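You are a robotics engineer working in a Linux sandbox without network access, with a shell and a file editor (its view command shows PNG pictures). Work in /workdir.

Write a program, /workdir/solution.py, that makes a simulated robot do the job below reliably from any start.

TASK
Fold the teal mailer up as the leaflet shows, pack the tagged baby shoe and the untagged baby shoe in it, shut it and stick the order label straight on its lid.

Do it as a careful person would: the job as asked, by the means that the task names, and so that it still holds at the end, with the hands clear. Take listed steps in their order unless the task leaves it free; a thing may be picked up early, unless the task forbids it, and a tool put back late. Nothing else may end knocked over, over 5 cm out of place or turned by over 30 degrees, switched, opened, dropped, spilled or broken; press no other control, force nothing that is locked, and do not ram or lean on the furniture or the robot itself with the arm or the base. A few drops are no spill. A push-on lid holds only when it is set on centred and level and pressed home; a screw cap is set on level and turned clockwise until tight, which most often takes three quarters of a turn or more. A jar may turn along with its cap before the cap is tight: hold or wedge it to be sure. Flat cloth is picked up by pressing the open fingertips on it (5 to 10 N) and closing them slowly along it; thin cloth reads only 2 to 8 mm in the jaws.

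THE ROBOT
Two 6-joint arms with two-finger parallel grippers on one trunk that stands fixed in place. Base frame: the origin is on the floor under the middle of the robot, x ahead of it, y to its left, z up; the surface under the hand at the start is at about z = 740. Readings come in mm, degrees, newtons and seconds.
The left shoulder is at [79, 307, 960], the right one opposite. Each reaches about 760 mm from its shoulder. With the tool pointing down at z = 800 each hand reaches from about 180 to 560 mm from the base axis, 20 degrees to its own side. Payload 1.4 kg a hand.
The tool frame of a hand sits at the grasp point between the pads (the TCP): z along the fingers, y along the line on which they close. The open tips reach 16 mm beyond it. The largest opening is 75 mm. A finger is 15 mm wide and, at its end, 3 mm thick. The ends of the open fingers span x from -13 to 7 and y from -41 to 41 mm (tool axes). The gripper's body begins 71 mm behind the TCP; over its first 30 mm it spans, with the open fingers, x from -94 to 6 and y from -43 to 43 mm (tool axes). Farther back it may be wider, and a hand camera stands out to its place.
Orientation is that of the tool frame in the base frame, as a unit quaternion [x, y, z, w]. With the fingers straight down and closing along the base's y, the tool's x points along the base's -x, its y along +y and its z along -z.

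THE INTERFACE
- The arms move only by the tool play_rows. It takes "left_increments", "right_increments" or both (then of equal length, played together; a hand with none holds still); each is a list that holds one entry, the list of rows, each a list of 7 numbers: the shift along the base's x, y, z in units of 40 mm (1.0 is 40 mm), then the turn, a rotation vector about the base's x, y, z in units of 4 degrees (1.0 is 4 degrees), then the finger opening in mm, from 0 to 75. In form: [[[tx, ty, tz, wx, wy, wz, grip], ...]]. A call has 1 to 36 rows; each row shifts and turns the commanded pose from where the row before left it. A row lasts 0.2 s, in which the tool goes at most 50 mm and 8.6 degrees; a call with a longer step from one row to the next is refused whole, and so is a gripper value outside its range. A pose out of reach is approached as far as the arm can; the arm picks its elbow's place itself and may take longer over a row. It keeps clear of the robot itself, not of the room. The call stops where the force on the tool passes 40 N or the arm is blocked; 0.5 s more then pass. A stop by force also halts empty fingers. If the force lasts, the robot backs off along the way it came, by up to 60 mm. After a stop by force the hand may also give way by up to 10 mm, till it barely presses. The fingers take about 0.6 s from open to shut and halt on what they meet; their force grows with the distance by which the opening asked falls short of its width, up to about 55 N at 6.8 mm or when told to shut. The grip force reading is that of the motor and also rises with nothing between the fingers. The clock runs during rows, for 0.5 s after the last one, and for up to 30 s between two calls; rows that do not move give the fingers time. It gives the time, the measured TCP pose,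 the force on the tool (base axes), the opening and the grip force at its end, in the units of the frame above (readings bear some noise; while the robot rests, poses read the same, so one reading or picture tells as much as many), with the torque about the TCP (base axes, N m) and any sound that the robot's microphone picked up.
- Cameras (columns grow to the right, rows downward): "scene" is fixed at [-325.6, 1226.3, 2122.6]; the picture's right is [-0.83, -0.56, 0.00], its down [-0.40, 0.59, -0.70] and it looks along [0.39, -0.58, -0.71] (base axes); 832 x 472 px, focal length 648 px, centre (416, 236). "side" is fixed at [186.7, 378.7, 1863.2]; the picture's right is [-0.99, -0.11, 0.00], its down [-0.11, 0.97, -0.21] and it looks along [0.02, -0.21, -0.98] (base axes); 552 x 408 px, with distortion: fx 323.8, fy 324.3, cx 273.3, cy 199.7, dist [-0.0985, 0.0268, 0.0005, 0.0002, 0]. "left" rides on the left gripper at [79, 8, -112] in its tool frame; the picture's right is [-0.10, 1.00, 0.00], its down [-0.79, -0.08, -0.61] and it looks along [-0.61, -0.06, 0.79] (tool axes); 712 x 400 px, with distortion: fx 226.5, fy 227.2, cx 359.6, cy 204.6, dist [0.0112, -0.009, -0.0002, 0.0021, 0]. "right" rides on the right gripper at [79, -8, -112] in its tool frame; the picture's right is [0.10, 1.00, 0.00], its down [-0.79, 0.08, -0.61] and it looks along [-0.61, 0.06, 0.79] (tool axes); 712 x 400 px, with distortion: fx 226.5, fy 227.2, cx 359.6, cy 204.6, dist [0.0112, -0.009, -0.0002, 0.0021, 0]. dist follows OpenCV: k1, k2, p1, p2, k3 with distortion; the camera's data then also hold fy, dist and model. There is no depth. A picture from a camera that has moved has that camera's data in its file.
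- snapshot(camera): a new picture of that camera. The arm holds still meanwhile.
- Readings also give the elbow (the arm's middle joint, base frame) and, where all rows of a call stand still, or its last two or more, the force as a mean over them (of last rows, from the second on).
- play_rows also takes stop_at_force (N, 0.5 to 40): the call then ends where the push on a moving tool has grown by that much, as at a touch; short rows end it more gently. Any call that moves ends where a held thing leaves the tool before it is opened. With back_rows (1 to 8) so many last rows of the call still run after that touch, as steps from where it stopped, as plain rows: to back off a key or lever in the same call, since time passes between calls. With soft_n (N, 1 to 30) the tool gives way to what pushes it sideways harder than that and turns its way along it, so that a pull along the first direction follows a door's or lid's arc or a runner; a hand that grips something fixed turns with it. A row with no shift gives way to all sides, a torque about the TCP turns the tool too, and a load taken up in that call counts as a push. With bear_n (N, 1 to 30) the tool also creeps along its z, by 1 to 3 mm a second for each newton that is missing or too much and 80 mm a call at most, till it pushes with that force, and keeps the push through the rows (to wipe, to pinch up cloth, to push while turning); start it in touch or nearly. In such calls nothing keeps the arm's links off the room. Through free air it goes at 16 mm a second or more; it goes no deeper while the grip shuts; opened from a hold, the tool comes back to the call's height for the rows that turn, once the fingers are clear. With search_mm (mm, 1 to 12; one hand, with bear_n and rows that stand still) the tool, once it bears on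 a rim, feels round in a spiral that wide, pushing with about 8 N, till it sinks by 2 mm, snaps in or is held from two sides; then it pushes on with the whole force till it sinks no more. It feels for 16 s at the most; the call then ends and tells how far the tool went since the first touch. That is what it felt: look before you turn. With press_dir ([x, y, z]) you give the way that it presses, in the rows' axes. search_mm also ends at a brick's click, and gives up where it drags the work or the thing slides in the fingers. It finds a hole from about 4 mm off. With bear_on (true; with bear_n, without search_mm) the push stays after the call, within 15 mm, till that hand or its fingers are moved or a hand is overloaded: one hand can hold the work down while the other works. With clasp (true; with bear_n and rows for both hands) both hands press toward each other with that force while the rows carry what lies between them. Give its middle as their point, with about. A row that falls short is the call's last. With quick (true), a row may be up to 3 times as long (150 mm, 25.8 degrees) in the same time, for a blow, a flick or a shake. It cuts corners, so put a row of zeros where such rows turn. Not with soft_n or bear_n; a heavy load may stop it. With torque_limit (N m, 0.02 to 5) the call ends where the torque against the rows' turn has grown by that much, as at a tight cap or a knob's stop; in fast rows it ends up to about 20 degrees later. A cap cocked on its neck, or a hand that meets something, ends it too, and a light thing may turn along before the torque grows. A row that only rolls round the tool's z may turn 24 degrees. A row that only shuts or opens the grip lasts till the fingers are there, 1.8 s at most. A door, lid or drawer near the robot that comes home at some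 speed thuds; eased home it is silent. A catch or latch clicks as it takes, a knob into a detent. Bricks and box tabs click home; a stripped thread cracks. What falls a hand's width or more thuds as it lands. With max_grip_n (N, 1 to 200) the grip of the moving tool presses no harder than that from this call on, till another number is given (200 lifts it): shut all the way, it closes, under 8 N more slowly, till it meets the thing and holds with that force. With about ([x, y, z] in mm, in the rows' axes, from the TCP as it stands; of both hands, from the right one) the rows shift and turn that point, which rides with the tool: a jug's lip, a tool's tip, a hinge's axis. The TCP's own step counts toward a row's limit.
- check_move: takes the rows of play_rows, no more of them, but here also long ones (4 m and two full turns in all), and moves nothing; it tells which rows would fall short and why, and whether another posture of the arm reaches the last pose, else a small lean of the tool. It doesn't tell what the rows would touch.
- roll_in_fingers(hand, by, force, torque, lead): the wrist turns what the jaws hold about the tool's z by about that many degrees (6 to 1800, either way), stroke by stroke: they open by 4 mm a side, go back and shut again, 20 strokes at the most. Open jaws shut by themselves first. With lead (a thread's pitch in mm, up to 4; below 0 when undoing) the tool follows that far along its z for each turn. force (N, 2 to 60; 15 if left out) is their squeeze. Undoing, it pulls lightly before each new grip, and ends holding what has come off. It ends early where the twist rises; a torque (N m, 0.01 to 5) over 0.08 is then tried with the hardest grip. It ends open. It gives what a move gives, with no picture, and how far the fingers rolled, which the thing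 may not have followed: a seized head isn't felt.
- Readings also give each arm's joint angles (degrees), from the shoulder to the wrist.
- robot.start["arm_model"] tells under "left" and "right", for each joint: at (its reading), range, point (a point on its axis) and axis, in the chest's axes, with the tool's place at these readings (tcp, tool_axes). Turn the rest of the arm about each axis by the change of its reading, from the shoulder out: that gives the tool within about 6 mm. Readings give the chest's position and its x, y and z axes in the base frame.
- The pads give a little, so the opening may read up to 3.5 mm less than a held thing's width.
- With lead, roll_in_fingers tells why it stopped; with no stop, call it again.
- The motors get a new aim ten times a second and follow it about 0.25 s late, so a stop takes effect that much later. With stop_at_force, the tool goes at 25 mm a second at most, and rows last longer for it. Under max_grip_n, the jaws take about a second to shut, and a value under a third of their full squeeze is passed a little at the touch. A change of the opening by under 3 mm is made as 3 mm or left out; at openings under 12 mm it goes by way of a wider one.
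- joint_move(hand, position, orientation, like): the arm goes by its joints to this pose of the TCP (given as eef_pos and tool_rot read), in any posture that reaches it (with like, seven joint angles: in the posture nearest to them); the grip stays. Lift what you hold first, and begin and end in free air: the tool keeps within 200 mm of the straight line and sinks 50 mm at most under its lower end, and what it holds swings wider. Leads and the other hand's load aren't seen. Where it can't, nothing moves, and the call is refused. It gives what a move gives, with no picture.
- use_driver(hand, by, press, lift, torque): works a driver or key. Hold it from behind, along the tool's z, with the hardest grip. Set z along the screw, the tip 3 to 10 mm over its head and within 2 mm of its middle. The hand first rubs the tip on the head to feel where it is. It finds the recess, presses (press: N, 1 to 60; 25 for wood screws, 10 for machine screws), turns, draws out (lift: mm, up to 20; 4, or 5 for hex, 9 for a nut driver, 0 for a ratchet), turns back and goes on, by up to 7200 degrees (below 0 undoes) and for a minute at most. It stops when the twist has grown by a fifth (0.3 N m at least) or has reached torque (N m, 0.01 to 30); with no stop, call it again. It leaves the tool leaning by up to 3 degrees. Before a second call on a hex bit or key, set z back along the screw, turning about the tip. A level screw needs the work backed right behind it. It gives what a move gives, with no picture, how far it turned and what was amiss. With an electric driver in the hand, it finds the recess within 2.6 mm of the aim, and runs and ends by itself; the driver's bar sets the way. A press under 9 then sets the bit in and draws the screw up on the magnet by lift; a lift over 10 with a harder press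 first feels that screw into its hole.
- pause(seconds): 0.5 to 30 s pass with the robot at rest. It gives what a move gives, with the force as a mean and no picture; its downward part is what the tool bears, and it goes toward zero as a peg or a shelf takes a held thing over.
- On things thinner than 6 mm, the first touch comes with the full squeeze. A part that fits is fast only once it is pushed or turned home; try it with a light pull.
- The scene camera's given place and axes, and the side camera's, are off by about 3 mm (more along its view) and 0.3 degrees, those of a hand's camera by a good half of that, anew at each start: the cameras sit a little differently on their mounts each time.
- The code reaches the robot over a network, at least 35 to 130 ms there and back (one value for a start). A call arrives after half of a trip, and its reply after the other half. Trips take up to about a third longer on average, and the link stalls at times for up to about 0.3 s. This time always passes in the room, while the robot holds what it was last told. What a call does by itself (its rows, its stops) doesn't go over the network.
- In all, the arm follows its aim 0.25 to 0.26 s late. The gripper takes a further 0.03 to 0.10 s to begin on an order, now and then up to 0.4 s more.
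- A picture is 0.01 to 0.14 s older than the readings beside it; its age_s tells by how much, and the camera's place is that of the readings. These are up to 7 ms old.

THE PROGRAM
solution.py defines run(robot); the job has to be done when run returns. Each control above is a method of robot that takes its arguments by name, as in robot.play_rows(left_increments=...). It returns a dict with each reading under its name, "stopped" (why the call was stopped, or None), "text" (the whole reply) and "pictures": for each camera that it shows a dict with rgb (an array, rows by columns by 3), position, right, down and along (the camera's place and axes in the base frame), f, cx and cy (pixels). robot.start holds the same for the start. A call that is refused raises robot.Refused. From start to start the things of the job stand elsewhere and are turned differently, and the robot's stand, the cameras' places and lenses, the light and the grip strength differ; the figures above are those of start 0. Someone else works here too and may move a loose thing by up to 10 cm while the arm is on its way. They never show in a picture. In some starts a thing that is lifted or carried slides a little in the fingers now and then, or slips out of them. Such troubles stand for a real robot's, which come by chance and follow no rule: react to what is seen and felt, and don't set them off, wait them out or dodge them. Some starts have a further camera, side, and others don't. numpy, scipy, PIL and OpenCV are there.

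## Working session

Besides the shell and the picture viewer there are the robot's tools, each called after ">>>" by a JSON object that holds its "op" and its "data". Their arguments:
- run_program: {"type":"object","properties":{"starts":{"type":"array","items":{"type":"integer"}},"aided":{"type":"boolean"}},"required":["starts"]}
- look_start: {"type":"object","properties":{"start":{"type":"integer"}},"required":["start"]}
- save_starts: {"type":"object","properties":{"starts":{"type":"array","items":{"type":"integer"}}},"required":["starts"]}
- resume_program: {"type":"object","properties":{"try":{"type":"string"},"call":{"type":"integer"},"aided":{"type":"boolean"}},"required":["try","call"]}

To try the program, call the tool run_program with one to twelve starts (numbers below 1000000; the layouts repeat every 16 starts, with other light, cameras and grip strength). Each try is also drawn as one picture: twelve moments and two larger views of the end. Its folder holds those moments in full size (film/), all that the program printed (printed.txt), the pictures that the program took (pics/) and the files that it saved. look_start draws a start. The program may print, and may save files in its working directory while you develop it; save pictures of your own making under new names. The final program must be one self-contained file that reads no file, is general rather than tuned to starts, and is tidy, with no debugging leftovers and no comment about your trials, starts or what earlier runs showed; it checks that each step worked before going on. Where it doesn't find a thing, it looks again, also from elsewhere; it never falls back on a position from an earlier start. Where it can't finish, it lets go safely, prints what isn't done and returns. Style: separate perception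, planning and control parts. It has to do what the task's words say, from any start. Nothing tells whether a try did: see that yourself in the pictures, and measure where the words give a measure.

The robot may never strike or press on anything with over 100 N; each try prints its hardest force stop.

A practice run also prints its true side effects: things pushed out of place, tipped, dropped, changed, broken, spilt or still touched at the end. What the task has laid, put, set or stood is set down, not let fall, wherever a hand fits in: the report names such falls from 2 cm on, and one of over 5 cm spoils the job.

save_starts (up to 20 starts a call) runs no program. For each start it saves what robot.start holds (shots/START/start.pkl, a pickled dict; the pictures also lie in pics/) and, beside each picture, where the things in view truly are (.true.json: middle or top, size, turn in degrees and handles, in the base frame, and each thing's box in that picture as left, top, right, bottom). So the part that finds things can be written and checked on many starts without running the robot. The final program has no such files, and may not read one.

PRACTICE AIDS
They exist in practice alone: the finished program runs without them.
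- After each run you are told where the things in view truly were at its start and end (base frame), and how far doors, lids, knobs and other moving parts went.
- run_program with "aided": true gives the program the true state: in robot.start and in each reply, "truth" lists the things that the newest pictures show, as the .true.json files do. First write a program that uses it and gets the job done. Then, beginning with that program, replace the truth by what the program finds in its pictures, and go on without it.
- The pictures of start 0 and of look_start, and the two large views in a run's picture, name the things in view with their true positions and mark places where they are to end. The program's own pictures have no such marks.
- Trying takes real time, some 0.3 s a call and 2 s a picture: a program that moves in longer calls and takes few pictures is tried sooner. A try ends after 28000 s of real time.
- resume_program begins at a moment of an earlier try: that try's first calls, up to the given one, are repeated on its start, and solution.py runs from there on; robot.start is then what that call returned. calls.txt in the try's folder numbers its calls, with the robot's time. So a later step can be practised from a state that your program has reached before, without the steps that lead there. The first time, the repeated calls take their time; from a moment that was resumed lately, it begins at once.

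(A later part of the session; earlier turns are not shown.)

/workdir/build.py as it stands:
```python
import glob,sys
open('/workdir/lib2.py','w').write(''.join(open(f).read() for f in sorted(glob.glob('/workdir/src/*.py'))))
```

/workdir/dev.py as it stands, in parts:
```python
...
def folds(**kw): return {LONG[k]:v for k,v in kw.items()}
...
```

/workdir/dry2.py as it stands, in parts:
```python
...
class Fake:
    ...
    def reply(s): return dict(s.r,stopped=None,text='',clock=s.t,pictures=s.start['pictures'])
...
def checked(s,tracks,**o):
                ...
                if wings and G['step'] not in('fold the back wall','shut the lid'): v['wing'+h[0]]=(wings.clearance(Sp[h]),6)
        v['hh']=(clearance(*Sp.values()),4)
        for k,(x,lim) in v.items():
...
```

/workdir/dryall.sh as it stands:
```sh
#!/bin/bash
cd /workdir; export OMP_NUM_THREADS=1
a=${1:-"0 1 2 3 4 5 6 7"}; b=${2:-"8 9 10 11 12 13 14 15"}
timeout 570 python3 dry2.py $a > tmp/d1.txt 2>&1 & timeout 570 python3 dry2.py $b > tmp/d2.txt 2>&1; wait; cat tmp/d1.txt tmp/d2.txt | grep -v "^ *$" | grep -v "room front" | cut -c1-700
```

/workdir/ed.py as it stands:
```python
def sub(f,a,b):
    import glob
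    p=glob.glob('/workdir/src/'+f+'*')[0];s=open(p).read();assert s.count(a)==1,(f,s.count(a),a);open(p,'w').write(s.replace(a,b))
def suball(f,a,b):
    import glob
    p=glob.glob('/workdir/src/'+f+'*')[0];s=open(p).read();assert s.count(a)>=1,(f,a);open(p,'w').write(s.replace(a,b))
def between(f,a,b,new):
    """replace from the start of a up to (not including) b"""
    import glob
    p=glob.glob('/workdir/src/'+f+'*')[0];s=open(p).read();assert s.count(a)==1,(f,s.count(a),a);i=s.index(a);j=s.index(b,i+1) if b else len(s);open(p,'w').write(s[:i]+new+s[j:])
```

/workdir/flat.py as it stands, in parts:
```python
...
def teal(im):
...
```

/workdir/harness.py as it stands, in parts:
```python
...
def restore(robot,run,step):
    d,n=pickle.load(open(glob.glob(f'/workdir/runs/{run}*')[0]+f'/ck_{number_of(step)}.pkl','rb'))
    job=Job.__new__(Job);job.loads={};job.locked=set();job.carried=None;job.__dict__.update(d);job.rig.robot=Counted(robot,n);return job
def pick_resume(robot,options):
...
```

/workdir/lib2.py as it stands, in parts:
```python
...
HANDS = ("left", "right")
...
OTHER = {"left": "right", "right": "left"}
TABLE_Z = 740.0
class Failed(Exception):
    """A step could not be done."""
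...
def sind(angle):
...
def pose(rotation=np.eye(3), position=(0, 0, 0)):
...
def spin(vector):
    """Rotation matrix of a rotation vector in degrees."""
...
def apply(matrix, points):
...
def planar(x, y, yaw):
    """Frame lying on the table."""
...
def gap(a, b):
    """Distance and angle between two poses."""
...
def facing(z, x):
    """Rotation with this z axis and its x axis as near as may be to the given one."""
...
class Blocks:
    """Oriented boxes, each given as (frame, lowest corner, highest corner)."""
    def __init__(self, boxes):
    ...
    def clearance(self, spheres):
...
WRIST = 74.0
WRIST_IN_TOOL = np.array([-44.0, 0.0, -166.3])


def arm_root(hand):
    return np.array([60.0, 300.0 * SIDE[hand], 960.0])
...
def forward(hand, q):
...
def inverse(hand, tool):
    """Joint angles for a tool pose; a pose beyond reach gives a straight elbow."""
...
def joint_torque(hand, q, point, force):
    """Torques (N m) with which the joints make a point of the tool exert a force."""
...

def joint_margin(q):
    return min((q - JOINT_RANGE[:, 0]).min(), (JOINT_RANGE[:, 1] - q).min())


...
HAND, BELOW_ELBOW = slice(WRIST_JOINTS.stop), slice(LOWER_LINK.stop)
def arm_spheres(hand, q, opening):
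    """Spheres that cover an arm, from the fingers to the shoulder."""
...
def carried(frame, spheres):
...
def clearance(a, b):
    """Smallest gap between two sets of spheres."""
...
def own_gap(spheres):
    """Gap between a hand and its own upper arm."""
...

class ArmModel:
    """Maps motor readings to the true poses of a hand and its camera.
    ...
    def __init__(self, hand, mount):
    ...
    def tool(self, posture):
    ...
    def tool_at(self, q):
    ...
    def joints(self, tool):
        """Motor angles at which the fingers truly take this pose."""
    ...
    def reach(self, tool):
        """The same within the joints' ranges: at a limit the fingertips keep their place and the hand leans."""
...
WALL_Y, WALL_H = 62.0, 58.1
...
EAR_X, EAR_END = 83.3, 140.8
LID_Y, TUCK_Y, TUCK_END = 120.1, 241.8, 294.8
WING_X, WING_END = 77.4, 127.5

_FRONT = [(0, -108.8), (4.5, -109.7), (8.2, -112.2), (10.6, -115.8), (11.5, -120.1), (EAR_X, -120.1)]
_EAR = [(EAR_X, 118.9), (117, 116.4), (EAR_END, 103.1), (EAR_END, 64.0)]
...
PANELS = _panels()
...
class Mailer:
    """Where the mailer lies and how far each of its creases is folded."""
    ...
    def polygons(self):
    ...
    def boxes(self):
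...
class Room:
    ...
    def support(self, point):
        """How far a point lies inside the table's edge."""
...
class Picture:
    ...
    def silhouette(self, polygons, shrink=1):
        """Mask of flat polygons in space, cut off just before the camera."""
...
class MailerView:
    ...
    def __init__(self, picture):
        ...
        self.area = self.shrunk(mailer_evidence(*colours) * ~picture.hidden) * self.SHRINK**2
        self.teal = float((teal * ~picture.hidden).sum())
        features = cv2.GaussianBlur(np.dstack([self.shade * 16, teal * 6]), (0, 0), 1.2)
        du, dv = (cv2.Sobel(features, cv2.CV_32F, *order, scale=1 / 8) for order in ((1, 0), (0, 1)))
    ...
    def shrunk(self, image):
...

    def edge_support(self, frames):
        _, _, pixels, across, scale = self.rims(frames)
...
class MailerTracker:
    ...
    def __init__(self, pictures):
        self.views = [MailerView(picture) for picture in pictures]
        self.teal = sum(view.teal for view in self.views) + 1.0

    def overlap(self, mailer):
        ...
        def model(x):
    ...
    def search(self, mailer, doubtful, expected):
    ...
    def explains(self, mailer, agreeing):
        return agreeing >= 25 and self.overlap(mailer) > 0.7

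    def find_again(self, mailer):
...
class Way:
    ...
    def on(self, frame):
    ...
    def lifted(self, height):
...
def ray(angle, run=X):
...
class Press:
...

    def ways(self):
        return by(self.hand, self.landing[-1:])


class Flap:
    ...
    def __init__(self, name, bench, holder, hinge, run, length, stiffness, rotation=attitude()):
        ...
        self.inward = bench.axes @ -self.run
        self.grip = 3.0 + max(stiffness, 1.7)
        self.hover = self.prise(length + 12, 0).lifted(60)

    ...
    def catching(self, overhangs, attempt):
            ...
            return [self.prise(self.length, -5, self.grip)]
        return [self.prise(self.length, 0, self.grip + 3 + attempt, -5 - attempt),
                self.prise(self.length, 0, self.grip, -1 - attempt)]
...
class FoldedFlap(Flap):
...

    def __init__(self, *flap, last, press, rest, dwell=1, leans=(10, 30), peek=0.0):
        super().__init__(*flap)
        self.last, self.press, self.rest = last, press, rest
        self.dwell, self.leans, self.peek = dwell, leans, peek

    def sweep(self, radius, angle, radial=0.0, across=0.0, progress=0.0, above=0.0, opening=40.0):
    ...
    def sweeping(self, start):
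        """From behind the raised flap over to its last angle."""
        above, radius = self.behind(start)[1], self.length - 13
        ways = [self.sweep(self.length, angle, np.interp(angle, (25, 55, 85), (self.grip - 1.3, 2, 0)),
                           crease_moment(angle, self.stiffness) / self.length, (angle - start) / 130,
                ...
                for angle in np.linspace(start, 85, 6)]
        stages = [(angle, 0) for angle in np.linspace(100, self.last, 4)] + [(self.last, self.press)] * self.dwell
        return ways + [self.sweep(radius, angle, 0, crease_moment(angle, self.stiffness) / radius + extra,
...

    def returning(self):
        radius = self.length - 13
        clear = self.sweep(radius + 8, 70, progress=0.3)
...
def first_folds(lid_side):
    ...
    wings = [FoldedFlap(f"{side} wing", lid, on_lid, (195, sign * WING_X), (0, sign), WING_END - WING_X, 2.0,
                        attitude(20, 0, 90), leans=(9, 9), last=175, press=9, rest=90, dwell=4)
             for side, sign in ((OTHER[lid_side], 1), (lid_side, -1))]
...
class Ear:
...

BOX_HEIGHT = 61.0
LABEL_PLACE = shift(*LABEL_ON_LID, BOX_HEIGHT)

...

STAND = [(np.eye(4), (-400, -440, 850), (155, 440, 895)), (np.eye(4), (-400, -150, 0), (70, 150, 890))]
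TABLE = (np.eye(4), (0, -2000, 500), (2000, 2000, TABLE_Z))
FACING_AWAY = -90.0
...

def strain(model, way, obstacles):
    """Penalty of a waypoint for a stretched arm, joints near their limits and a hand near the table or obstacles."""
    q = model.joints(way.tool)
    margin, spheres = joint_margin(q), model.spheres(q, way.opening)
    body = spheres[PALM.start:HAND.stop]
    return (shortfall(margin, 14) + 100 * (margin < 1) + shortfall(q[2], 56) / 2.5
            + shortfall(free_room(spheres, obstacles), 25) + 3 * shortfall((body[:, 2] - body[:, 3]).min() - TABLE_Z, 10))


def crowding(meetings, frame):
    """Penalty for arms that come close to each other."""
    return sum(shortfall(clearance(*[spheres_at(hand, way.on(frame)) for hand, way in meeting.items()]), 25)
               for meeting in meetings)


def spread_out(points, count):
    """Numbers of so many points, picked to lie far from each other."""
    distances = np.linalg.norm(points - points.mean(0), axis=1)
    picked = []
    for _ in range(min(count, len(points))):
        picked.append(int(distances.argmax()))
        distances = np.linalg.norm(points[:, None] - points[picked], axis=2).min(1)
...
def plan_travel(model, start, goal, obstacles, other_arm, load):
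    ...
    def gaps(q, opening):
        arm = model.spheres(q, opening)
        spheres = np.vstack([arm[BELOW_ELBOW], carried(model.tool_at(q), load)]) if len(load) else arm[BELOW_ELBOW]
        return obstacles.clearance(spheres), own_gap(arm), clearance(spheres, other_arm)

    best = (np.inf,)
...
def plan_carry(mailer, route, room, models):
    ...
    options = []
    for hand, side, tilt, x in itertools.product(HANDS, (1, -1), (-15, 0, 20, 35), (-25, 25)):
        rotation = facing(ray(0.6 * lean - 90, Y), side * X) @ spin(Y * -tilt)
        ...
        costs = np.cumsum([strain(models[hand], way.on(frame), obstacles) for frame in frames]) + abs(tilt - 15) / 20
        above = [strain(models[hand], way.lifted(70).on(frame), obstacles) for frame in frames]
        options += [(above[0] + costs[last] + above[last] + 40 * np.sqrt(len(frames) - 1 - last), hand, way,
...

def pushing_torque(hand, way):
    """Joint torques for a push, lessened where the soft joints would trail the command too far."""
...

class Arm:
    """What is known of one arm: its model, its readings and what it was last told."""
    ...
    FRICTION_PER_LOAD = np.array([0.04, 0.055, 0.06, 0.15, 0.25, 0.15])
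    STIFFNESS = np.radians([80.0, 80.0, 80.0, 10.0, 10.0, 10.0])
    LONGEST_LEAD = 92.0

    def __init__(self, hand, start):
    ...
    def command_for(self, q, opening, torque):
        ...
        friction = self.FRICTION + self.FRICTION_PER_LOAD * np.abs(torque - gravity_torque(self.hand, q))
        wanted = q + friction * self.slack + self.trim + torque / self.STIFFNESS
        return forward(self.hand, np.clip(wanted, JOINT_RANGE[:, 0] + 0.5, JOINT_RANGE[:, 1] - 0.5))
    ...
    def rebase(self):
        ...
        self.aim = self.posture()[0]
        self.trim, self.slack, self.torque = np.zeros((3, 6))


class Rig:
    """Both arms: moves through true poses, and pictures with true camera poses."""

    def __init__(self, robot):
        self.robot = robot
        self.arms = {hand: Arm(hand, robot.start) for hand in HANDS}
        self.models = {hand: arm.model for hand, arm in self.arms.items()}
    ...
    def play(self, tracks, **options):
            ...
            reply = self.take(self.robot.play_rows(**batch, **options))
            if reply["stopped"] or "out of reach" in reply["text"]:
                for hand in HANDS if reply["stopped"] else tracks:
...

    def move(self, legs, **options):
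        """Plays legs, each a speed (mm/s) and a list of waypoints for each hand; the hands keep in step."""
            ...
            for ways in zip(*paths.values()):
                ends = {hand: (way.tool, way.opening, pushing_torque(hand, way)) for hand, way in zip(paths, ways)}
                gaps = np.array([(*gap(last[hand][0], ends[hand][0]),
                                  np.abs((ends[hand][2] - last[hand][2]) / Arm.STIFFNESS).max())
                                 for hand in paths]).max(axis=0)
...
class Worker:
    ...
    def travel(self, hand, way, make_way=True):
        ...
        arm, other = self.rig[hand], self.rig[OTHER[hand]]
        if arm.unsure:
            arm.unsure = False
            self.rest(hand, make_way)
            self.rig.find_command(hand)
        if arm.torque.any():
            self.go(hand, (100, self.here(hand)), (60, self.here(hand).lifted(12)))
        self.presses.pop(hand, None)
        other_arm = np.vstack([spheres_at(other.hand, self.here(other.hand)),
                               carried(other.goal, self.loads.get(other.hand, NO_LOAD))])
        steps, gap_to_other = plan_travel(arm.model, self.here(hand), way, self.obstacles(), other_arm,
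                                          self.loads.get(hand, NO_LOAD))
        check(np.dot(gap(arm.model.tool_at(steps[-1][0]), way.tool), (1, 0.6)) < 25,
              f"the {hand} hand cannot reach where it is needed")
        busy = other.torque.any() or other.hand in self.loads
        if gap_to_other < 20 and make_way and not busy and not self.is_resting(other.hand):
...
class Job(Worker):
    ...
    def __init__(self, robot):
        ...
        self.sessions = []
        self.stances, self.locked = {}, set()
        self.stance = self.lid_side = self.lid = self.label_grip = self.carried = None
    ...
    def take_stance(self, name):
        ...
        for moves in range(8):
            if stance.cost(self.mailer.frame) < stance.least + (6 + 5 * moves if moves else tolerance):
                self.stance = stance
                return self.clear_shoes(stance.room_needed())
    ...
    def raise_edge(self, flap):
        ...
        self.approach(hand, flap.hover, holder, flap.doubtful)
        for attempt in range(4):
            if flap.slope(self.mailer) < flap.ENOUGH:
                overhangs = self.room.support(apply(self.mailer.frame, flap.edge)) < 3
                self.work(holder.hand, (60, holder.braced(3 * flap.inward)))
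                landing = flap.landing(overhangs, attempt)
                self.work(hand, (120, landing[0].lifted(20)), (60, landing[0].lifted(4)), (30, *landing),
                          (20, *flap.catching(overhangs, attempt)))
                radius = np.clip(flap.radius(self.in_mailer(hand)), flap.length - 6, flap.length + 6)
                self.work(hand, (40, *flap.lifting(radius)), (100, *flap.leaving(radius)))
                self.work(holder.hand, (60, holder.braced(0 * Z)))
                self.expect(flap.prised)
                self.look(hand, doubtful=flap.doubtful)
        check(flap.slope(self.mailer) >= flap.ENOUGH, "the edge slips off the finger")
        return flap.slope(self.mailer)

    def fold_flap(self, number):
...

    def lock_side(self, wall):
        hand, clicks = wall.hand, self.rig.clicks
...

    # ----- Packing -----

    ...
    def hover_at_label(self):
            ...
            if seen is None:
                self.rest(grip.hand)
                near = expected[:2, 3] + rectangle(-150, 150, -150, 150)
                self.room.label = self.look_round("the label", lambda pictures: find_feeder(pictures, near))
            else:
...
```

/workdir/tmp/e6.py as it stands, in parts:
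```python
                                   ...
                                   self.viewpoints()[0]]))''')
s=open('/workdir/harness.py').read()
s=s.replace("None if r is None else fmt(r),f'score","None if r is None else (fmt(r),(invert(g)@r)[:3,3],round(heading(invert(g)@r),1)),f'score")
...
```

```bash
cd /workdir && cp -r src src_bak_0120 && cat > tmp/e1.py <<'EOF'
import sys;sys.path.insert(0,'/workdir')
from ed import *
# geometry
sub('a_','''WRIST_IN_TOOL = np.array([-44.0, 0.0, -166.3])
''','''WRIST_IN_TOOL = np.array([-44.0, 0.0, -166.3])
STIFFNESS = np.radians([80.0, 80.0, 80.0, 10.0, 10.0, 10.0])
LONGEST_LEAD = 98.0
''')
sub('a_','''def joint_margin(q):''','''def pushing_lead(hand, way):
    """How far beyond a waypoint the soft joints are to be sent for its push; the robot allows only so much."""
    q = inverse(hand, way.tool)
    lead = joint_torque(hand, q, way.point, way.push) / STIFFNESS
    return lead * min(1.0, LONGEST_LEAD / (gap(forward(hand, q), forward(hand, q + lead))[0] + 1e-6))


def joint_margin(q):''')
sub('a_','''class ArmModel:''','''def padded(spheres):
    """An arm as the other one has to respect it: the robot keeps their links farther apart than the hands."""
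    return np.vstack([spheres[:WRIST_JOINTS.start], spheres[WRIST_JOINTS.start:] + (0, 0, 0, 10)])


STAND = [(np.eye(4), (-400, -440, 822), (155, 440, 893)), (np.eye(4), (-400, -150, 0), (70, 150, 890))]
_BODY = Blocks(STAND)


def body_gap(hand, q, opening):
    """How far a command is from being refused as too near the robot's body."""
    spheres = arm_spheres(hand, q, opening)[BELOW_ELBOW]
    spheres[PALM, 3] += 21
    return _BODY.clearance(spheres)


class ArmModel:''')
sub('d_rou','''STAND = [(np.eye(4), (-400, -440, 850), (155, 440, 895)), (np.eye(4), (-400, -150, 0), (70, 150, 890))]
''','')
between('d_rou','def strain(','def spread_out','''def strain(model, way, obstacles):
    """Penalty of a waypoint for a stretched arm, joints near their limits and a hand near the table or obstacles."""
    q = model.joints(way.tool)
    margin, spheres = joint_margin(q), model.spheres(q, way.opening)
    body = spheres[PALM.start:HAND.stop]
    cost = (shortfall(margin, 14) + 100 * (margin < 1) + shortfall(q[2], 56) / 2.5
            + shortfall(free_room(spheres, obstacles), 25)
            + 3 * shortfall((body[:, 2] - body[:, 3]).min() - TABLE_Z, 10))
    if way.tool[0, 3] < 440:
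        commands = [q] + [q + pushing_lead(model.hand, way)] * bool(way.push.any())
        cost += 5 * shortfall(min(body_gap(model.hand, command, way.opening) for command in commands), 14)
    return cost


def crowding(meetings, frame):
    """Penalty for arms that come close to each other."""
    return sum(shortfall(clearance(*[padded(spheres_at(hand, way.on(frame))) for hand, way in meeting.items()]), 25)
               for meeting in meetings)


''')
sub('d_rou','''        spheres = np.vstack([arm[BELOW_ELBOW], carried(model.tool_at(q), load)]) if len(load) else arm[BELOW_ELBOW]
        return obstacles.clearance(spheres), own_gap(arm), clearance(spheres, other_arm)
''','''        held = carried(model.tool_at(q), load) if len(load) else load
        return (obstacles.clearance(np.vstack([arm[BELOW_ELBOW], held])), own_gap(arm),
                clearance(np.vstack([padded(arm)[BELOW_ELBOW], held]), other_arm),
                2 * body_gap(model.hand, q, opening) if arm[HAND, 0].min() < 260 else np.inf)
''')
between('d_rou','''    for hand, side, tilt, x in itertools.product(HANDS''','''        above = [''','''    for hand, side, tilt, x, slant in itertools.product(HANDS, (1, -1), (-15, 0, 20, 35), (-25, 25), {0.6 * lean, 0.0}):
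        rotation = facing(ray(slant - 90, Y), side * X) @ spin(Y * -tilt)
        way = Way(pose(rotation, (x, -WALL_Y - 40 * sind((lean + slant) / 2 + 2), 40)), 36)
        costs = (np.cumsum([strain(models[hand], way.on(frame), obstacles) for frame in frames])
                 + abs(tilt - 15) / 20 + abs(slant - 0.6 * lean) / 3)
''')
# control
between('e_','def pushing_torque','class Arm:','''def pushing_torque(model, way):
    """Joint torques for a push, lessened where the command would run into the robot's body."""
    q, lead = model.joints(way.tool), pushing_lead(model.hand, way)
    needed = min(3.0, body_gap(model.hand, q, way.opening) - 2)
    shares = (share for share in (1, 0.8, 0.6, 0.45) if body_gap(model.hand, q + share * lead, way.opening) > needed)
    return next(shares, 0.3) * lead * STIFFNESS


''')
sub('e_','''    STIFFNESS = np.radians([80.0, 80.0, 80.0, 10.0, 10.0, 10.0])
    LONGEST_LEAD = 92.0
''','')
sub('e_','torque / self.STIFFNESS','torque / STIFFNESS')
sub('e_','/ Arm.STIFFNESS).max())','/ STIFFNESS).max())')
sub('e_','''                ends = {hand: (way.tool, way.opening, pushing_torque(hand, way)) for hand, way in zip(paths, ways)}
''','''                ends = {hand: (way.tool, way.opening, pushing_torque(self.models[hand], way))
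                        for hand, way in zip(paths, ways)}
''')
sub('e_','''        self.trim, self.slack, self.torque = np.zeros((3, 6))

''','''        self.trim, self.slack, self.torque = np.zeros((3, 6))

    def fall_short(self, q, opening, torque):
        """After a row out of reach the robot's command stays at the last step that it could take, with its push."""
        self.rebase()
        if torque.any():
            self.command = self.command_for(q, opening, torque)

''')
between('e_','''            if reply["stopped"] or "out of reach" in reply["text"]:''','''    def move(''','''            if reply["stopped"]:
                for arm in self.arms.values():
                    arm.rebase()
                row = re.search(r"row (\\d+).*held thing", reply["stopped"])
                check(row, f"a move was stopped ({reply['stopped']})")
                if idle:
                    self.play(idle)
                done = steps[min(first + int(row.group(1)), len(steps) - 1)]
                return self.play({hand: track[done:] for hand, track in tracks.items()}, **options)
            if row := re.search(r"out of reach.*?row (\\d+)", reply["text"]):
                for hand, track in tracks.items():
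                    self[hand].fall_short(*track[steps[max(0, first + int(row.group(1)) - 2)]])
                raise Failed("a pose was out of reach")

''')
between('e_','''        if arm.unsure:
            arm.unsure = False''','''        steps, gap_to_other''','''        if arm.torque.any():
            self.go(hand, (100, self.here(hand)), (60, self.here(hand).lifted(12)))
        if arm.unsure:
            arm.unsure = False
            self.rest(hand, make_way)
            self.rig.find_command(hand)
        self.presses.pop(hand, None)
        other_arm = np.vstack([padded(spheres_at(other.hand, self.here(other.hand))),
                               carried(other.goal, self.loads.get(other.hand, NO_LOAD))])
''')
# perception
sub('c_','''        self.teal = float((teal * ~picture.hidden).sum())
''','''        self.teal = self.shrunk(teal * ~picture.hidden) * self.SHRINK**2
        self.patches = cv2.connectedComponents((self.teal > 0).astype(np.uint8))[1]
''')
sub('c_','''    def edge_support(self, frames):''','''    def touched(self, polygons):
        """Size of the teal patches that a model touches; the leaflet's drawings are teal too."""
        patches = np.unique(self.patches[self.picture.silhouette(polygons, self.SHRINK) > 0])
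        return self.teal[np.isin(self.patches, patches)].sum()

    def edge_support(self, frames):''')
sub('c_','self.teal = sum(view.teal for view in self.views) + 1.0','self.teal = sum(float(view.teal.sum()) for view in self.views) + 1.0')
sub('c_','''        return agreeing >= 25 and self.overlap(mailer) > 0.7
''','''        touched = sum(view.touched(mailer.polygons()) for view in self.views)
        return agreeing >= 25 and self.overlap(mailer) > 0.7 * max(touched / self.teal, 0.4)
''')
EOF
python3 tmp/e1.py && python3 build.py && grep -n "Arm.STIFF\|pushing_torque" *.py | grep -v "^lib2\|^lib\.\|^dev" | head; grep -n -B2 -A12 "lock the right side" runs/087_start36/log.txt | cut -c1-250 | head -50
```

```text
dry.py:34:            if h in tracks: v['mg'+h[0]]=(joint_margin(q+tq/Arm.STIFFNESS),6);v['tab'+h[0]]=((S[h][46:,2]-S[h][46:,3]).min()-740,6);v['xmin'+h[0]]=((S[h][:-7,0]-S[h][:-7,3]).min(),130)
dry2.py:40:                v['own'+h[0]]=(own_gap(Sp[h]),10);v['mg'+h[0]]=(joint_margin(q+tq/Arm.STIFFNESS),2);v['tab'+h[0]]=((Sp[h][48:,2]-Sp[h][48:,3]).min()-740,5);v['trunk'+h[0]]=(Blocks(STAND).clearance(Sp[h][:-4]),10)
lib_old.py:513:def pushing_torque(hand, tool, point, push):
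lib_old.py:517:    lead = gap(forward(hand, q), forward(hand, q + torque / Arm.STIFFNESS))[0]
lib_old.py:649:                                  pushing_torque(hand, tool, way.point, way.push))
lib_old.py:651:                              np.abs((ends[hand][2] - last[hand][2]) / Arm.STIFFNESS).max())
76-  look 258 l (366,-2,-90) mv 2/0 err(1,1,-1) tilt 0 Lo=57/57 [n227 ov0.90]  0.6s
77-   probe after 259 box moved(-1,-1,1) tilt 0 B=49 F=58 label(411,-86,26) z[74. 76.] tilt0 l:d[-2. -2. -3.] r:d[ 1. -4. -2.]
78:STEP 19 call 259 t=535 cpu=31 lock the right side
79-  look 262 r (366,-0,-90) mv 1/0 err(-1,0,-1) tilt 0 F=57/58 [n410 ov0.96]  0.3s
80-  pinch the front wall 1.4
81-  look 267 l (366,0,-90) mv 1/0 err(1,-1,-1) tilt 0 B=49 [n423 ov0.83]  0.5s
82-  look 276 r (367,2,-90) mv 2/0 err(-1,0,-1) tilt 0 Ro=54 [n444 ov0.95]  0.6s
83-  look 290 r (367,1,-90) mv 1/0 err(1,1,-1) tilt 0 Ro=90 Rt=42/85 Ri=92 [n452 ov0.96]  0.6s
84:>> Trouble trying to lock the right side: the tabs did not click into their slots.
85-  look 296 r (365,3,-90) mv 3/0 err(-1,0,-0) tilt 0 F=91/91 Rt=43/85 [n442 ov0.97]  0.4s
86-  pinch the front wall 1.1
87-  look 301 l (363,2,-90) mv 2/0 err(-0,-1,-0) tilt 0 B=85 Rt=43/85 [n419 ov0.80]  0.3s
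88-  look 309 r (365,2,-89) mv 2/0 err(-0,2,-0) tilt 0 Lbe=88/94 Ro=90 Rt=43/85 [n439 ov0.96]  0.4s
89-  ! 310 None ['heard: click, click'] [-0.9, -0.4, 6.2] [2.9, 0.7, 0.1] lock_side:2571
90-   probe after 313 box moved(18,-1,5) tilt 0 F=91 Lw=90 label(387,-118,21) z[74. 76.] tilt0 l:d[-0. -6. -6.] r:d[ 0. -1.  0.]
91-STEP 20 call 313 t=648 cpu=35 lock the left side
92-  look 317 lr (364,-14,-84) mv 16/5 err(-1,1,-0) tilt 0 Lo=48/47 Rt=88/94 Ri=92/86 [n649 ov0.95]  1.1s
93->> Trouble trying to lock the left side: the mailer was not where it had been.
94-  look 325 lr (364,-16,-85) mv 2/0 err(1,0,-0) tilt 0 Lo=47/47 Rt=87/94 Ri=91/86 [n692 ov0.94]  0.7s
95-  look 328 l (364,-16,-85) mv 1/0 err(1,0,-0) tilt 0 Rt=87/94 Ri=91/86 [n365 ov0.96]  0.3s
96-  ! 334 None ['heard: click, click'] [-0.7, -0.2, -3.5] [-0.7, -0.5, 17.2] lock_side:2575
```

```bash
cd /workdir && cat > tmp/e2.py <<'EOF'
import sys;sys.path.insert(0,'/workdir')
from ed import *
sub('d_rou','40 * sind((lean + slant) / 2 + 2)','40 * sind((2 * lean + slant) / 3)')
# wings
sub('d_rec','''    def __init__(self, *flap, last, press, rest, dwell=1, leans=(10, 30), peek=0.0):
        super().__init__(*flap)
        self.last, self.press, self.rest = last, press, rest
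        self.dwell, self.leans, self.peek = dwell, leans, peek
''','''    def __init__(self, *flap, last, press, rest, dwell=1, leans=(10, 30), peek=0.0, onward=1.0):
        super().__init__(*flap)
        self.last, self.press, self.rest = last, press, rest
        self.dwell, self.leans, self.peek, self.onward = dwell, leans, peek, onward
''')
sub('d_rec','''        above, radius = self.behind(start)[1], self.length - 13
''','''        above, radius = self.behind(start)[1], self.length - (13 if self.onward == 1 else 15)
''')
between('d_rec','''        stages = [(angle, 0) for angle in np.linspace(100''','''    def returning(self):
        radius = self.length - 13''','''        for angle, extra in [(angle, 0) for angle in np.linspace(100, self.last, 4)] + [(self.last, self.press)] * self.dwell:
            way = self.sweep(radius, angle, 0, crease_moment(angle, self.stiffness) / radius + extra,
                             (angle - start) / 130, opening=np.interp(angle, (100, 140), (40, 22)))
            ways.append(Way(way.tool, way.opening, way.push * (self.onward, self.onward, 1), way.point))
        return ways

''')
sub('d_rec','last=175, press=9, rest=90, dwell=4)','last=175, press=9, rest=90, dwell=4, onward=0.6)')
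sub('d_rec','''        self.grip = 3.0 + max(stiffness, 1.7)
''','''        self.grip = max(4.6, 1.6 + 1.45 * stiffness)
''')
sub('d_rec','''        return [self.prise(self.length, 0, self.grip + 3 + attempt, -5 - attempt),''','''        return [self.prise(self.length, 0, 1.5 * self.grip + attempt, -5 - attempt),''')
# side
sub('d_rec','''    def ways(self):
        ways = by(self.hand, self.reaching(54, 0) + self.raising(54, 0)[::2] + self.rolling()[::2])
''','''    def on_top(self):
        """Presses on the strip between the two walls."""
        return [Press(self.bench, attitude(24, 0, 90), (EAR_X + 0.7, y), force, BOX_HEIGHT) for y, force in ((-5, 15), (-28, 22))]

    def ways(self):
        ways = by(self.hand, self.reaching(54, 0) + self.raising(54, 0)[::2] + self.rolling()[::2] + [self.clamp(18)])
''')
sub('d_rec','''BOX_HEIGHT = 61.0
LABEL''','LABEL')
sub('b_','''WING_X, WING_END = 77.4, 127.5
''','''WING_X, WING_END = 77.4, 127.5
BOX_HEIGHT = 61.0
''')
between('f_','    def lock_side(self, wall):','    # ----- Packing','''    def roll_side_in(self, wall):
        """Rolls the inner wall down and draws its tabs into their slots with the jaws."""
        hand = wall.hand
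        self.approach(hand, wall.hover, wall.holder, {f"{hand} outer": (15, 92)})
        shape = side_shape(self.mailer, hand)
        self.expect(wall.sprung)
        if shape[0] > 80:
            self.work(hand, (100, wall.astride(95, 40)), (60, wall.astride(14, 40)))
        else:
            self.work(hand, (120, *wall.reaching(*shape)), (50, *wall.raising(*shape)), (40, *wall.rolling()))
        for squeeze, force in ((7, 18), (4, 26)):
            if self.rig.clicks < 2:
                self.work(hand, (30, *[wall.clamp()] * 4), max_grip_n=200)
                self.rig.grip(hand, 0, rows=2, max_grip_n=squeeze)
                self.work(hand, (30, wall.clamp(6), wall.clamp(force)))
        self.work(hand, (100, wall.astride(13, 6), *[wall.astride(13, 18)] * 2, wall.astride(85, 18)), max_grip_n=200)

    def press_side_home(self, wall):
        """A side that stands wedged above its slots is pressed in from the top."""
        hand = wall.hand
        self.approach(hand, wall.hover, doubtful={f"{hand} outer": (12, 92), f"{hand} inner": (0, 100)})
        check(self.mailer.folds[f"{hand} outer"] > 80, "the side has sprung open")
        self.expect(wall.result)
        for press in wall.on_top():
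            if self.rig.clicks < 2:
                self.travel(hand, press.hover.on(self.mailer.frame))
                self.rig.settle(hand)
                self.work(hand, (80, press.landing[0].lifted(8)), (30, *press.landing, *press.landing[-1:] * 2),
                          (80, press.landing[0], press.hover))

    def lock_side(self, wall):
        """Two clicks tell that the side holds; without them, it has to stay in place through two attempts."""
        hand = wall.hand
        if hand in self.locked:
            return
        self.take_stance(wall.name)
        if wall.uprights:
            self.hold_walls_upright(wall.uprights)
        self.rig.clicks = 0
        try:
            self.roll_side_in(wall)
            if self.rig.clicks < 2:
                self.press_side_home(wall)
        finally:
            if self.rig.clicks >= 2:
                self.locked.add(hand)
                self.expect(wall.result)
        if hand not in self.locked | self.wedged:
            self.wedged.add(hand)
            raise Failed("the tabs did not click into their slots")

''')
sub('f_','self.stances, self.locked = {}, set()','self.stances, self.locked, self.wedged = {}, set(), set()')
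between('f_','''        for attempt in range(4):
            if flap.slope''','''        check(flap.slope(self.mailer) >= flap.ENOUGH''','''        for attempt in range(4):
            if flap.slope(self.mailer) < (flap.ENOUGH if attempt else 20):
                overhangs = self.room.support(apply(self.mailer.frame, flap.edge)) < 3
                self.work(holder.hand, (60, holder.braced(2.5 * flap.inward)))
                landing = flap.landing(overhangs, attempt)
                self.work(hand, (120, landing[0].lifted(20)), (40, *[landing[0].lifted(4)] * 2), (30, *landing),
                          (20, *flap.catching(overhangs, attempt)))
                radius = np.clip(flap.radius(self.in_mailer(hand)), flap.length - 6, flap.length + 6)
                self.work(hand, (40, *flap.lifting(radius)), (100, *flap.leaving(radius)))
                self.work(holder.hand, (60, holder.braced(0 * Z)))
                self.expect(flap.prised)
                if self.look(hand, doubtful=flap.doubtful) > 14:
                    self.presses.clear()
                    self.approach(hand, flap.hover, holder, flap.doubtful)
''')
sub('f_','''        self.rest(grip.hand)
        self.approach(hand, grip.press(0, 0, 0).hover, doubtful={"lid": (60, 93)})
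''','''        above = grip.press(0, 15, 0).hover
        self.travel(hand, above.on(self.mailer.frame))
        self.rest(grip.hand)
        self.approach(hand, above, doubtful={"lid": (60, 93)})
''')
sub('f_','''            if stance.cost(self.mailer.frame) < stance.least + (6 + 5 * moves if moves else tolerance):
''','''            near = np.dot(gap(self.mailer.frame, stance.frame), (1, 2)) < 4 + 3 * moves
            if near or stance.cost(self.mailer.frame) < stance.least + (6 + 5 * moves if moves else tolerance):
''')
import re
for f in 'dry2.py','tmp/cb.py':
    s=open(f).read().replace('Arm.STIFFNESS','STIFFNESS');open(f,'w').write(s)
s=open('dry2.py').read().replace("v['trunk'+h[0]]=(Blocks(STAND).clearance(Sp[h][:-4]),10)","v['trunk'+h[0]]=(body_gap(h,q+tq/STIFFNESS,w),8)").replace("clearance(*Sp.values()),4","clearance(*map(padded,Sp.values())),4")
open('dry2.py','w').write(s)
s=open('harness.py').read().replace("job.locked=set();","job.locked=set();job.wedged=set();");open('harness.py','w').write(s)
EOF
python3 tmp/e2.py && python3 build.py && cat > tmp/tp.py <<'EOF'
import sys;sys.path.insert(0,'/workdir')
from lib2 import *
for F in planar(400,0,-90),planar(340,80,-83),planar(450,0,-90):
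  for wall in INNER_WALLS:
    o=wall.uprights.on_ear(-1,(0,0,-9),4,0) if wall.uprights else wall.holder.landing[-1]
    for p in wall.on_top():
        for w in p.hover,p.landing[-1]:
            w=w.on(F);q=inverse(wall.hand,w.tool);oh=OTHER[wall.hand];oo=o.on(F)
            a=arm_spheres(wall.hand,q,0);b=spheres_at(oh,oo)
            ac=arm_spheres(wall.hand,q+pushing_lead(wall.hand,w),0);bc=arm_spheres(oh,inverse(oh,oo.tool)+pushing_lead(oh,oo),oo.opening)
            m=Mailer(F,{'front':90,'back':91,'lid':-62,'tuck':87,'left wing':92,'right wing':92})
            print(wall.hand,round(clearance(padded(a),padded(b))),round(clearance(padded(ac),padded(bc))),round(joint_margin(q)),round(Blocks([bx for n,bx in zip(PANELS,m.boxes()) if n in('lid','left wing','right wing','back','tuck')]).clearance(a)),round(body_gap(wall.hand,q+pushing_lead(wall.hand,w),0)),end=' | ')
    print()
print([f.grip for f in first_folds('left')],OUTER_WALLS[0].grip)
EOF
python3 tmp/tp.py
```

```text
right 56 56 46 39 178 | right 51 61 55 31 150 | right 60 64 49 61 156 | right 52 69 58 52 116 | 
left 44 61 46 39 178 | left 42 66 55 31 150 | left 50 67 49 61 156 | left 48 65 58 52 116 | 
right 54 55 48 39 134 | right 44 56 57 31 102 | right 55 63 51 61 111 | right 46 67 60 52 71 | 
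left 38 59 48 39 105 | left 36 59 43 31 76 | left 42 63 43 61 83 | left 41 68 38 52 43 | 
right 60 61 39 39 227 | right 55 67 48 31 200 | right 60 68 43 61 204 | right 55 75 51 52 165 | 
left 48 67 39 39 227 | left 46 67 48 31 200 | left 54 73 43 61 204 | left 52 69 51 52 165 | 
[5.949999999999999, 4.6, 4.6, 5.949999999999999] 4.6
```

```bash
cd /workdir && time ./dryall.sh | sed -e 's/lock the [a-z]* side:[a-z_]*[0-9]* wing[lr]=-\?[0-9]*; //g' -e 's/\[([-0-9,()]*)\]//g' -e 's/^   sim.*cpu/   cpu/' | cut -c1-620
```

```text
LAYOUT 0
   STANCE(395,20,7)=2 shoe-l5(260,500,60) slide(395,20,7) STANCE(425,80,-87)=0 STANCE(460,-105,-90)=24 STANCE(425,80,-90)=0 STANCE(410,80,-87)=1 carry(425,80,-87) carry(460,-105,-90) carry(425,80,-90) shoe-l6(448,80,-90) shoe-l0(400,80,-90) STANCE(385,-10,-87)=9 carry(385,-10,-87) left ('right', -16, 1)
   cpu 36 ['choose a place for the blank:5', 'choose places for the box:6']
   fold the front wall:raise_edge2530 hh=-3; fold the back wall:fold_back_wall2561 hh=-2; turn the mailer:carry2506 wingl=-24; lock the left side:roll_side_in2626 hh=-0; pack the first shoe:pick_shoe2676 wingr=-9; pack the first shoe:pic
LAYOUT 1
   STANCE(410,-15,0)=1 slide(399,131,139) slide(403,83,93) slide(406,34,46) slide(410,-15,0) STANCE(370,0,-90)=5 carry(370,0,-90) shoe-l2(393,-0,-90) shoe-l2(345,0,-90) STANCE(430,15,-70)=11 carry(430,15,-70) left ('left', 0, -1)
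   cpu 36 ['lay the blank ready:8', 'choose a place for shutting:6']
   fold the front wall:raise_edge2530 hh=-1; fold the back wall:fold_back_wall2561 hh=0; lock the right side:roll_side_in2626 hh=-3; lock the left side:roll_side_in2626 hh=-13; lock the left side:roll_side_in2629 hh=-7; lock the left side:roll_side_in2630 hh=-2; lock the left side
LAYOUT 2
   STANCE(380,0,0)=0 shoe-l0(460,420,0) shoe-l0(300,500,60) slide(347,3,-44) slide(380,0,-0) STANCE(360,10,-90)=8 carry(360,10,-90) shoe-l2(383,10,-90) shoe-l0(335,10,-90) STANCE(395,-10,-90)=0 carry(395,-10,-90) left ('left', 8, 1)
   cpu 29 ['lay the blank ready:5']
   lay the blank ready:slide2493 trunkr=6; fold the front wall:raise_edge2530 hh=-4; fold the back wall:fold_back_wall2561 hh=1; lock the right side:roll_side_in2626 hh=-4; lock the left side:roll_side_in2626 hh=-15; lock the left side:roll_side_in2629 hh=-8; lock the left side:roll_side_in2630 hh=-4; lock the left side:roll_s
LAYOUT 3
   STANCE(410,-20,0)=0 shoe-l0(500,380,0) shoe-l8(540,460,0) slide(420,-31,-44) slide(410,-20,0) STANCE(410,-50,-90)=0 STANCE(420,60,-90)=0 STANCE(415,0,-90)=0 carry(410,-50,-90) carry(420,60,-90) shoe-l10(443,60,-90) shoe-l2(395,60,-90) STANCE(455,-30,-75)=6 carry(455,-30,-75) left ('left', 0, -1)
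   cpu 34 ['lay the blank ready:5']
   fold the front wall:raise_edge2530 hh=-2; fold the back wall:fold_back_wall2561 hh=0; turn the mailer:carry2506 wingl=-23; lock the left side:roll_side_in2626 hh=-3; pack the first shoe:pick_shoe2676 wingr=-9; pack the first shoe:pick
LAYOUT 4
   STANCE(375,0,0)=0 slide(375,0,-0) STANCE(370,0,-90)=5 carry(370,0,-90) shoe-l2(393,0,-90) shoe-l0(345,-0,-90) STANCE(385,0,-76)=6 carry(385,0,-76) left ('left', 24, -1)
   cpu 27 []
   fold the front wall:raise_edge2530 hh=-5; fold the back wall:fold_back_wall2561 hh=1; lock the right side:roll_side_in2626 hh=-3; lock the left side:roll_side_in2626 hh=-13; lock the left side:roll_side_in2629 hh=-7; lock the left side:roll_side_in2630 hh=-2; lock the left side
LAYOUT 5
   STANCE(370,150,-180)=4 slide(414,154,-158) slide(370,150,-180) STANCE(370,0,-90)=5 carry(370,25,-105) carry(370,0,-90) shoe-l2(393,0,-90) shoe-l2(345,-0,-90) STANCE(395,-10,-90)=0 carry(395,-10,-90) right ('left', 8, 1)
   cpu 29 ['lay the blank ready:4']
   fold the front wall:raise_edge2530 hh=-1; fold the tuck flap:raise_edge2530 hh=-1; fold the back wall:fold_back_wall2561 hh=-4; lock the right side:roll_side_in2626 hh=-3; lock the left side:roll_side_in2626 hh=-13; lock the left side:roll_side_in2629 hh=-7; lock the left side:roll_side_in2630 hh=-2; lock the left side:rol
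LAYOUT 6
   STANCE(380,35,-180)=0 shoe-l0(420,300,0) slide(380,35,-180) STANCE(370,0,-90)=5 carry(370,0,-90) shoe-l2(393,-0,-90) shoe-l3(345,0,-90) STANCE(395,-10,-90)=0 carry(395,-10,-90) right ('left', 8, 1)
   cpu 24 []
   fold the front wall:raise_edge2530 hh=-6; fold the back wall:fold_back_wall2561 hh=-1; lock the right side:roll_side_in2626 hh=-3; lock the left side:roll_side_in2626 hh=-13; lock the left side:roll_side_in2629 hh=-7; lock the left side:roll_side_in2630 hh=-2; lock the left sid
LAYOUT 7
   STANCE(380,65,-180)=0 shoe-l0(420,380,0) slide(374,119,-170) slide(380,65,-180) STANCE(370,0,-90)=5 carry(370,0,-90) shoe-l2(393,-0,-90) shoe-l0(345,0,-90) STANCE(430,15,-70)=11 carry(430,15,-70) right ('left', 0, -1)
   cpu 30 ['lay the blank ready:4', 'choose a place for shutting:5']
   lay the blank ready:slide2493 trunkr=8; fold the front wall:raise_edge2530 hh=-6; fold the tuck flap:raise_edge2530 hh=3; fold the back wall:fold_back_wall2561 hh=-1; turn the mailer:carry2506 wingr=-24; lock the right side:roll_side_in2626 hh=-3; lock the left side:roll_side_in2626 hh=-13; lock the left side:roll_side_in2629 hh=-7; lock the left side:roll_side_in2630
LAYOUT 8
   STANCE(420,-20,3)=0 shoe-l16(500,460,0) shoe-l0(540,380,0) slide(451,6,-28) slide(420,-20,3) STANCE(420,-30,-90)=23 STANCE(425,75,-90)=0 STANCE(425,20,-90)=0 carry(420,-30,-90) carry(425,75,-90) shoe-l10(448,75,-90) shoe-l0(400,75,-90) STANCE(435,15,-83)=1 carry(435,15,-83) left ('left', 8, 1)
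   cpu 30 ['lay the blank ready:5']
   fold the front wall:raise_edge2530 hh=-1; fold the back wall:fold_back_wall2561 hh=-1; turn the mailer:carry2506 wingl=-17; lock the left side:roll_side_in2626 hh=-1; pack the first shoe:pick_shoe2676 wingr=-9; pack the first shoe:pic
LAYOUT 9
   STANCE(385,0,0)=0 slide(301,100,-74) slide(343,50,-37) slide(385,0,0) STANCE(420,20,-90)=8 STANCE(340,50,-90)=42 STANCE(380,90,-90)=0 STANCE(380,80,-90)=0 carry(420,20,-90) carry(340,50,-90) shoe-l0(260,460,60) carry(380,90,-90) shoe-l6(403,90,-90) shoe-l0(355,90,-90) STANCE(410,30,-68)=12 carry(410,30,-68) left ('left', 32, -1)
   cpu 42 ['lay the blank ready:6', 'choose places for the box:4', 'choose a place for shutting:6']
   fold the front wall:raise_edge2530 hh=-3; fold the back wall:fold_back_wall2561 hh=1; turn the mailer:carry2506 wingl=-13; fold the right front ear:fold_ear2577 fixr=4; lock the left side:roll_side_in2626 hh=-5; lock the left side:roll_side_in2629 hh=2; lock the left side:roll_s
LAYOUT 10
   STANCE(380,50,2)=13 shoe-l0(380,500,0) shoe-l0(260,580,0) slide(319,116,-43) slide(380,50,2) STANCE(335,50,-83)=27 STANCE(380,175,-90)=0 STANCE(375,70,-109)=20 carry(335,50,-83) carry(380,175,-90) carry(375,70,-109) shoe-l2(397,63,-109) shoe-l0(351,78,-109) STANCE(395,20,-88)=0 carry(395,20,-88) left ('left', 8, 1)
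   cpu 41 ['choose a place for the blank:6', 'lay the blank ready:5', 'choose places for the box:7']
   fold the front wall:raise_edge2530 hh=1; fold the back wall:fold_back_wall2561 hh=3; turn the mailer:carry2506 wingl=-9; raise the left outer wall:raise_outer_wall2594 hh=-2; lock the right side:roll_side_in2626 hh=-6; lock the right side:roll_side_in2629 hh=-3; lock the right side:roll_side_in2630 hh=-0; lock the right side:roll_side_in2631 hh=-0; lock the right side:roll_side_in2632 hh=-1; lock the left side:rol
LAYOUT 11
   STANCE(430,-20,5)=1 shoe-l2(540,420,0) shoe-l0(380,420,0) slide(426,-12,-26) slide(430,-20,5) STANCE(370,0,-90)=5 carry(370,0,-90) shoe-l2(393,0,-90) shoe-l0(345,-0,-90) STANCE(430,15,-70)=11 carry(430,15,-70) left ('left', 0, -1)
   cpu 34 ['lay the blank ready:5', 'choose a place for shutting:7']
   fold the front wall:raise_edge2530 hh=0; fold the back wall:fold_back_wall2561 hh=-2; turn the mailer:carry2506 wingl=5; lock the right side:roll_side_in2626 hh=-3; lock the left side:roll_side_in2626 hh=-13; lock the left side:roll_side_in2629 hh=-7; lock the left side:roll_side_in2630 hh=-2; lock the left side:roll_side_
LAYOUT 12
   STANCE(370,10,0)=0 shoe-l16(380,580,60) slide(425,223,-80) slide(398,116,-40) slide(370,10,-0) STANCE(360,15,-90)=15 carry(360,15,-90) shoe-l2(383,15,-90) shoe-l3(335,15,-90) STANCE(395,-10,-90)=0 carry(395,-10,-90) left ('left', 8, 1)
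   cpu 34 ['lay the blank ready:7']
   fold the front wall:raise_edge2530 hh=-4; fold the back wall:fold_back_wall2561 hh=1; turn the mailer:carry2506 wingl=-17; fold the right back ear:fold_ear2577 fixr=4; lock the right side:roll_side_in2626 hh=-4; lock the left side:roll_side_in2626 hh=-15; lock the left side:roll_side_in2629 hh=-8; lock the left side:roll_s
LAYOUT 13
   STANCE(360,60,-3)=19 shoe-l2(420,620,0) slide(307,271,-177) shoe-l0(460,500,0) slide(314,227,-133) slide(322,199,-90) slide(341,130,-47) slide(360,60,-3) STANCE(380,145,-80)=3 STANCE(315,55,-87)=101 STANCE(380,190,-90)=0 STANCE(360,160,-97)=15 carry(380,145,-80) carry(312,115,-84) carry(278,100,-86) carry(315,55,-87) carry(380,190,-90) carry(360,160,-97) shoe-l2(383,157,-97) shoe-l0(335,163,-97) STANCE(395,45,-90)=0 carry(395,45,-90) left ('left', 8, 1)
   cpu 53 ['choose a place for the blank:7', 'lay the blank ready:12', 'choose places for the box:8', 'fold the right back ear:4']
   lay the blank ready:slide2493 trunkl=4; fold the right back ear:carry2506 trunkl=-10; fold the right back ear:carry2509 trunkl=-10; fold the right back ear:carry2510 trunkl=-10; fold the right back ear:carry2503 trunkl=-3; fold the right back ear:carry2504 trunkl=-10; fold the right back ear:carry2505 trunkl=-10; fold the right back ear:fold_ear2577 fixr=-16; fold the left front ear:carry2506 trunkl=-14; raise the left outer wall:raise_outer_wall2594 hh=1; lock the right side:roll_side_in2626 hh=-3; lock the right side:roll_side_in2629 hh=0; lock the right side:roll_side_in2630 hh=4; lock the rig
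LAYOUT 14
   STANCE(400,15,-180)=0 shoe-l5(580,300,60) slide(334,32,-106) slide(351,28,-143) slide(400,15,-180) STANCE(380,-5,-93)=15 carry(380,-5,-93) shoe-l2(403,-6,-93) shoe-l2(355,-4,-93) STANCE(395,-10,-90)=0 carry(395,-10,-90) right ('left', 8, 1)
   cpu 29 ['lay the blank ready:7']
   lay the blank ready:slide2493 trunkr=4; fold the front wall:raise_edge2530 hh=-3; fold the back wall:fold_back_wall2561 hh=0; lock the right side:roll_side_in2626 hh=-0; lock the left side:roll_side_in2626 hh=-11; lock the left side:roll_side_in2629 hh=-4; lock the left side:roll_side_in2630 hh=0; lock the left side:roll_si
LAYOUT 15
   STANCE(405,45,-180)=0 slide(392,-0,-140) slide(405,45,-180) STANCE(370,0,-90)=5 shoe-l0(500,340,60) carry(370,0,-90) shoe-l2(393,-0,-90) shoe-l0(345,0,-90) STANCE(430,15,-70)=11 carry(430,15,-70) right ('left', 0, -1)
   cpu 33 ['choose a place for shutting:6']
   fold the front wall:raise_edge2530 hh=-3; fold the back wall:fold_back_wall2561 hh=-1; turn the mailer:carry2506 wingr=-2; lock the right side:roll_side_in2626 hh=-3; lock the left side:roll_side_in2626 hh=-13; lock the left side:roll_side_in2629 hh=-7; lock the left side:roll_side_in2630 hh=-2; lock the left side:roll_sid
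real	5m7.725s
user	9m2.393s
sys	0m0.495s
```

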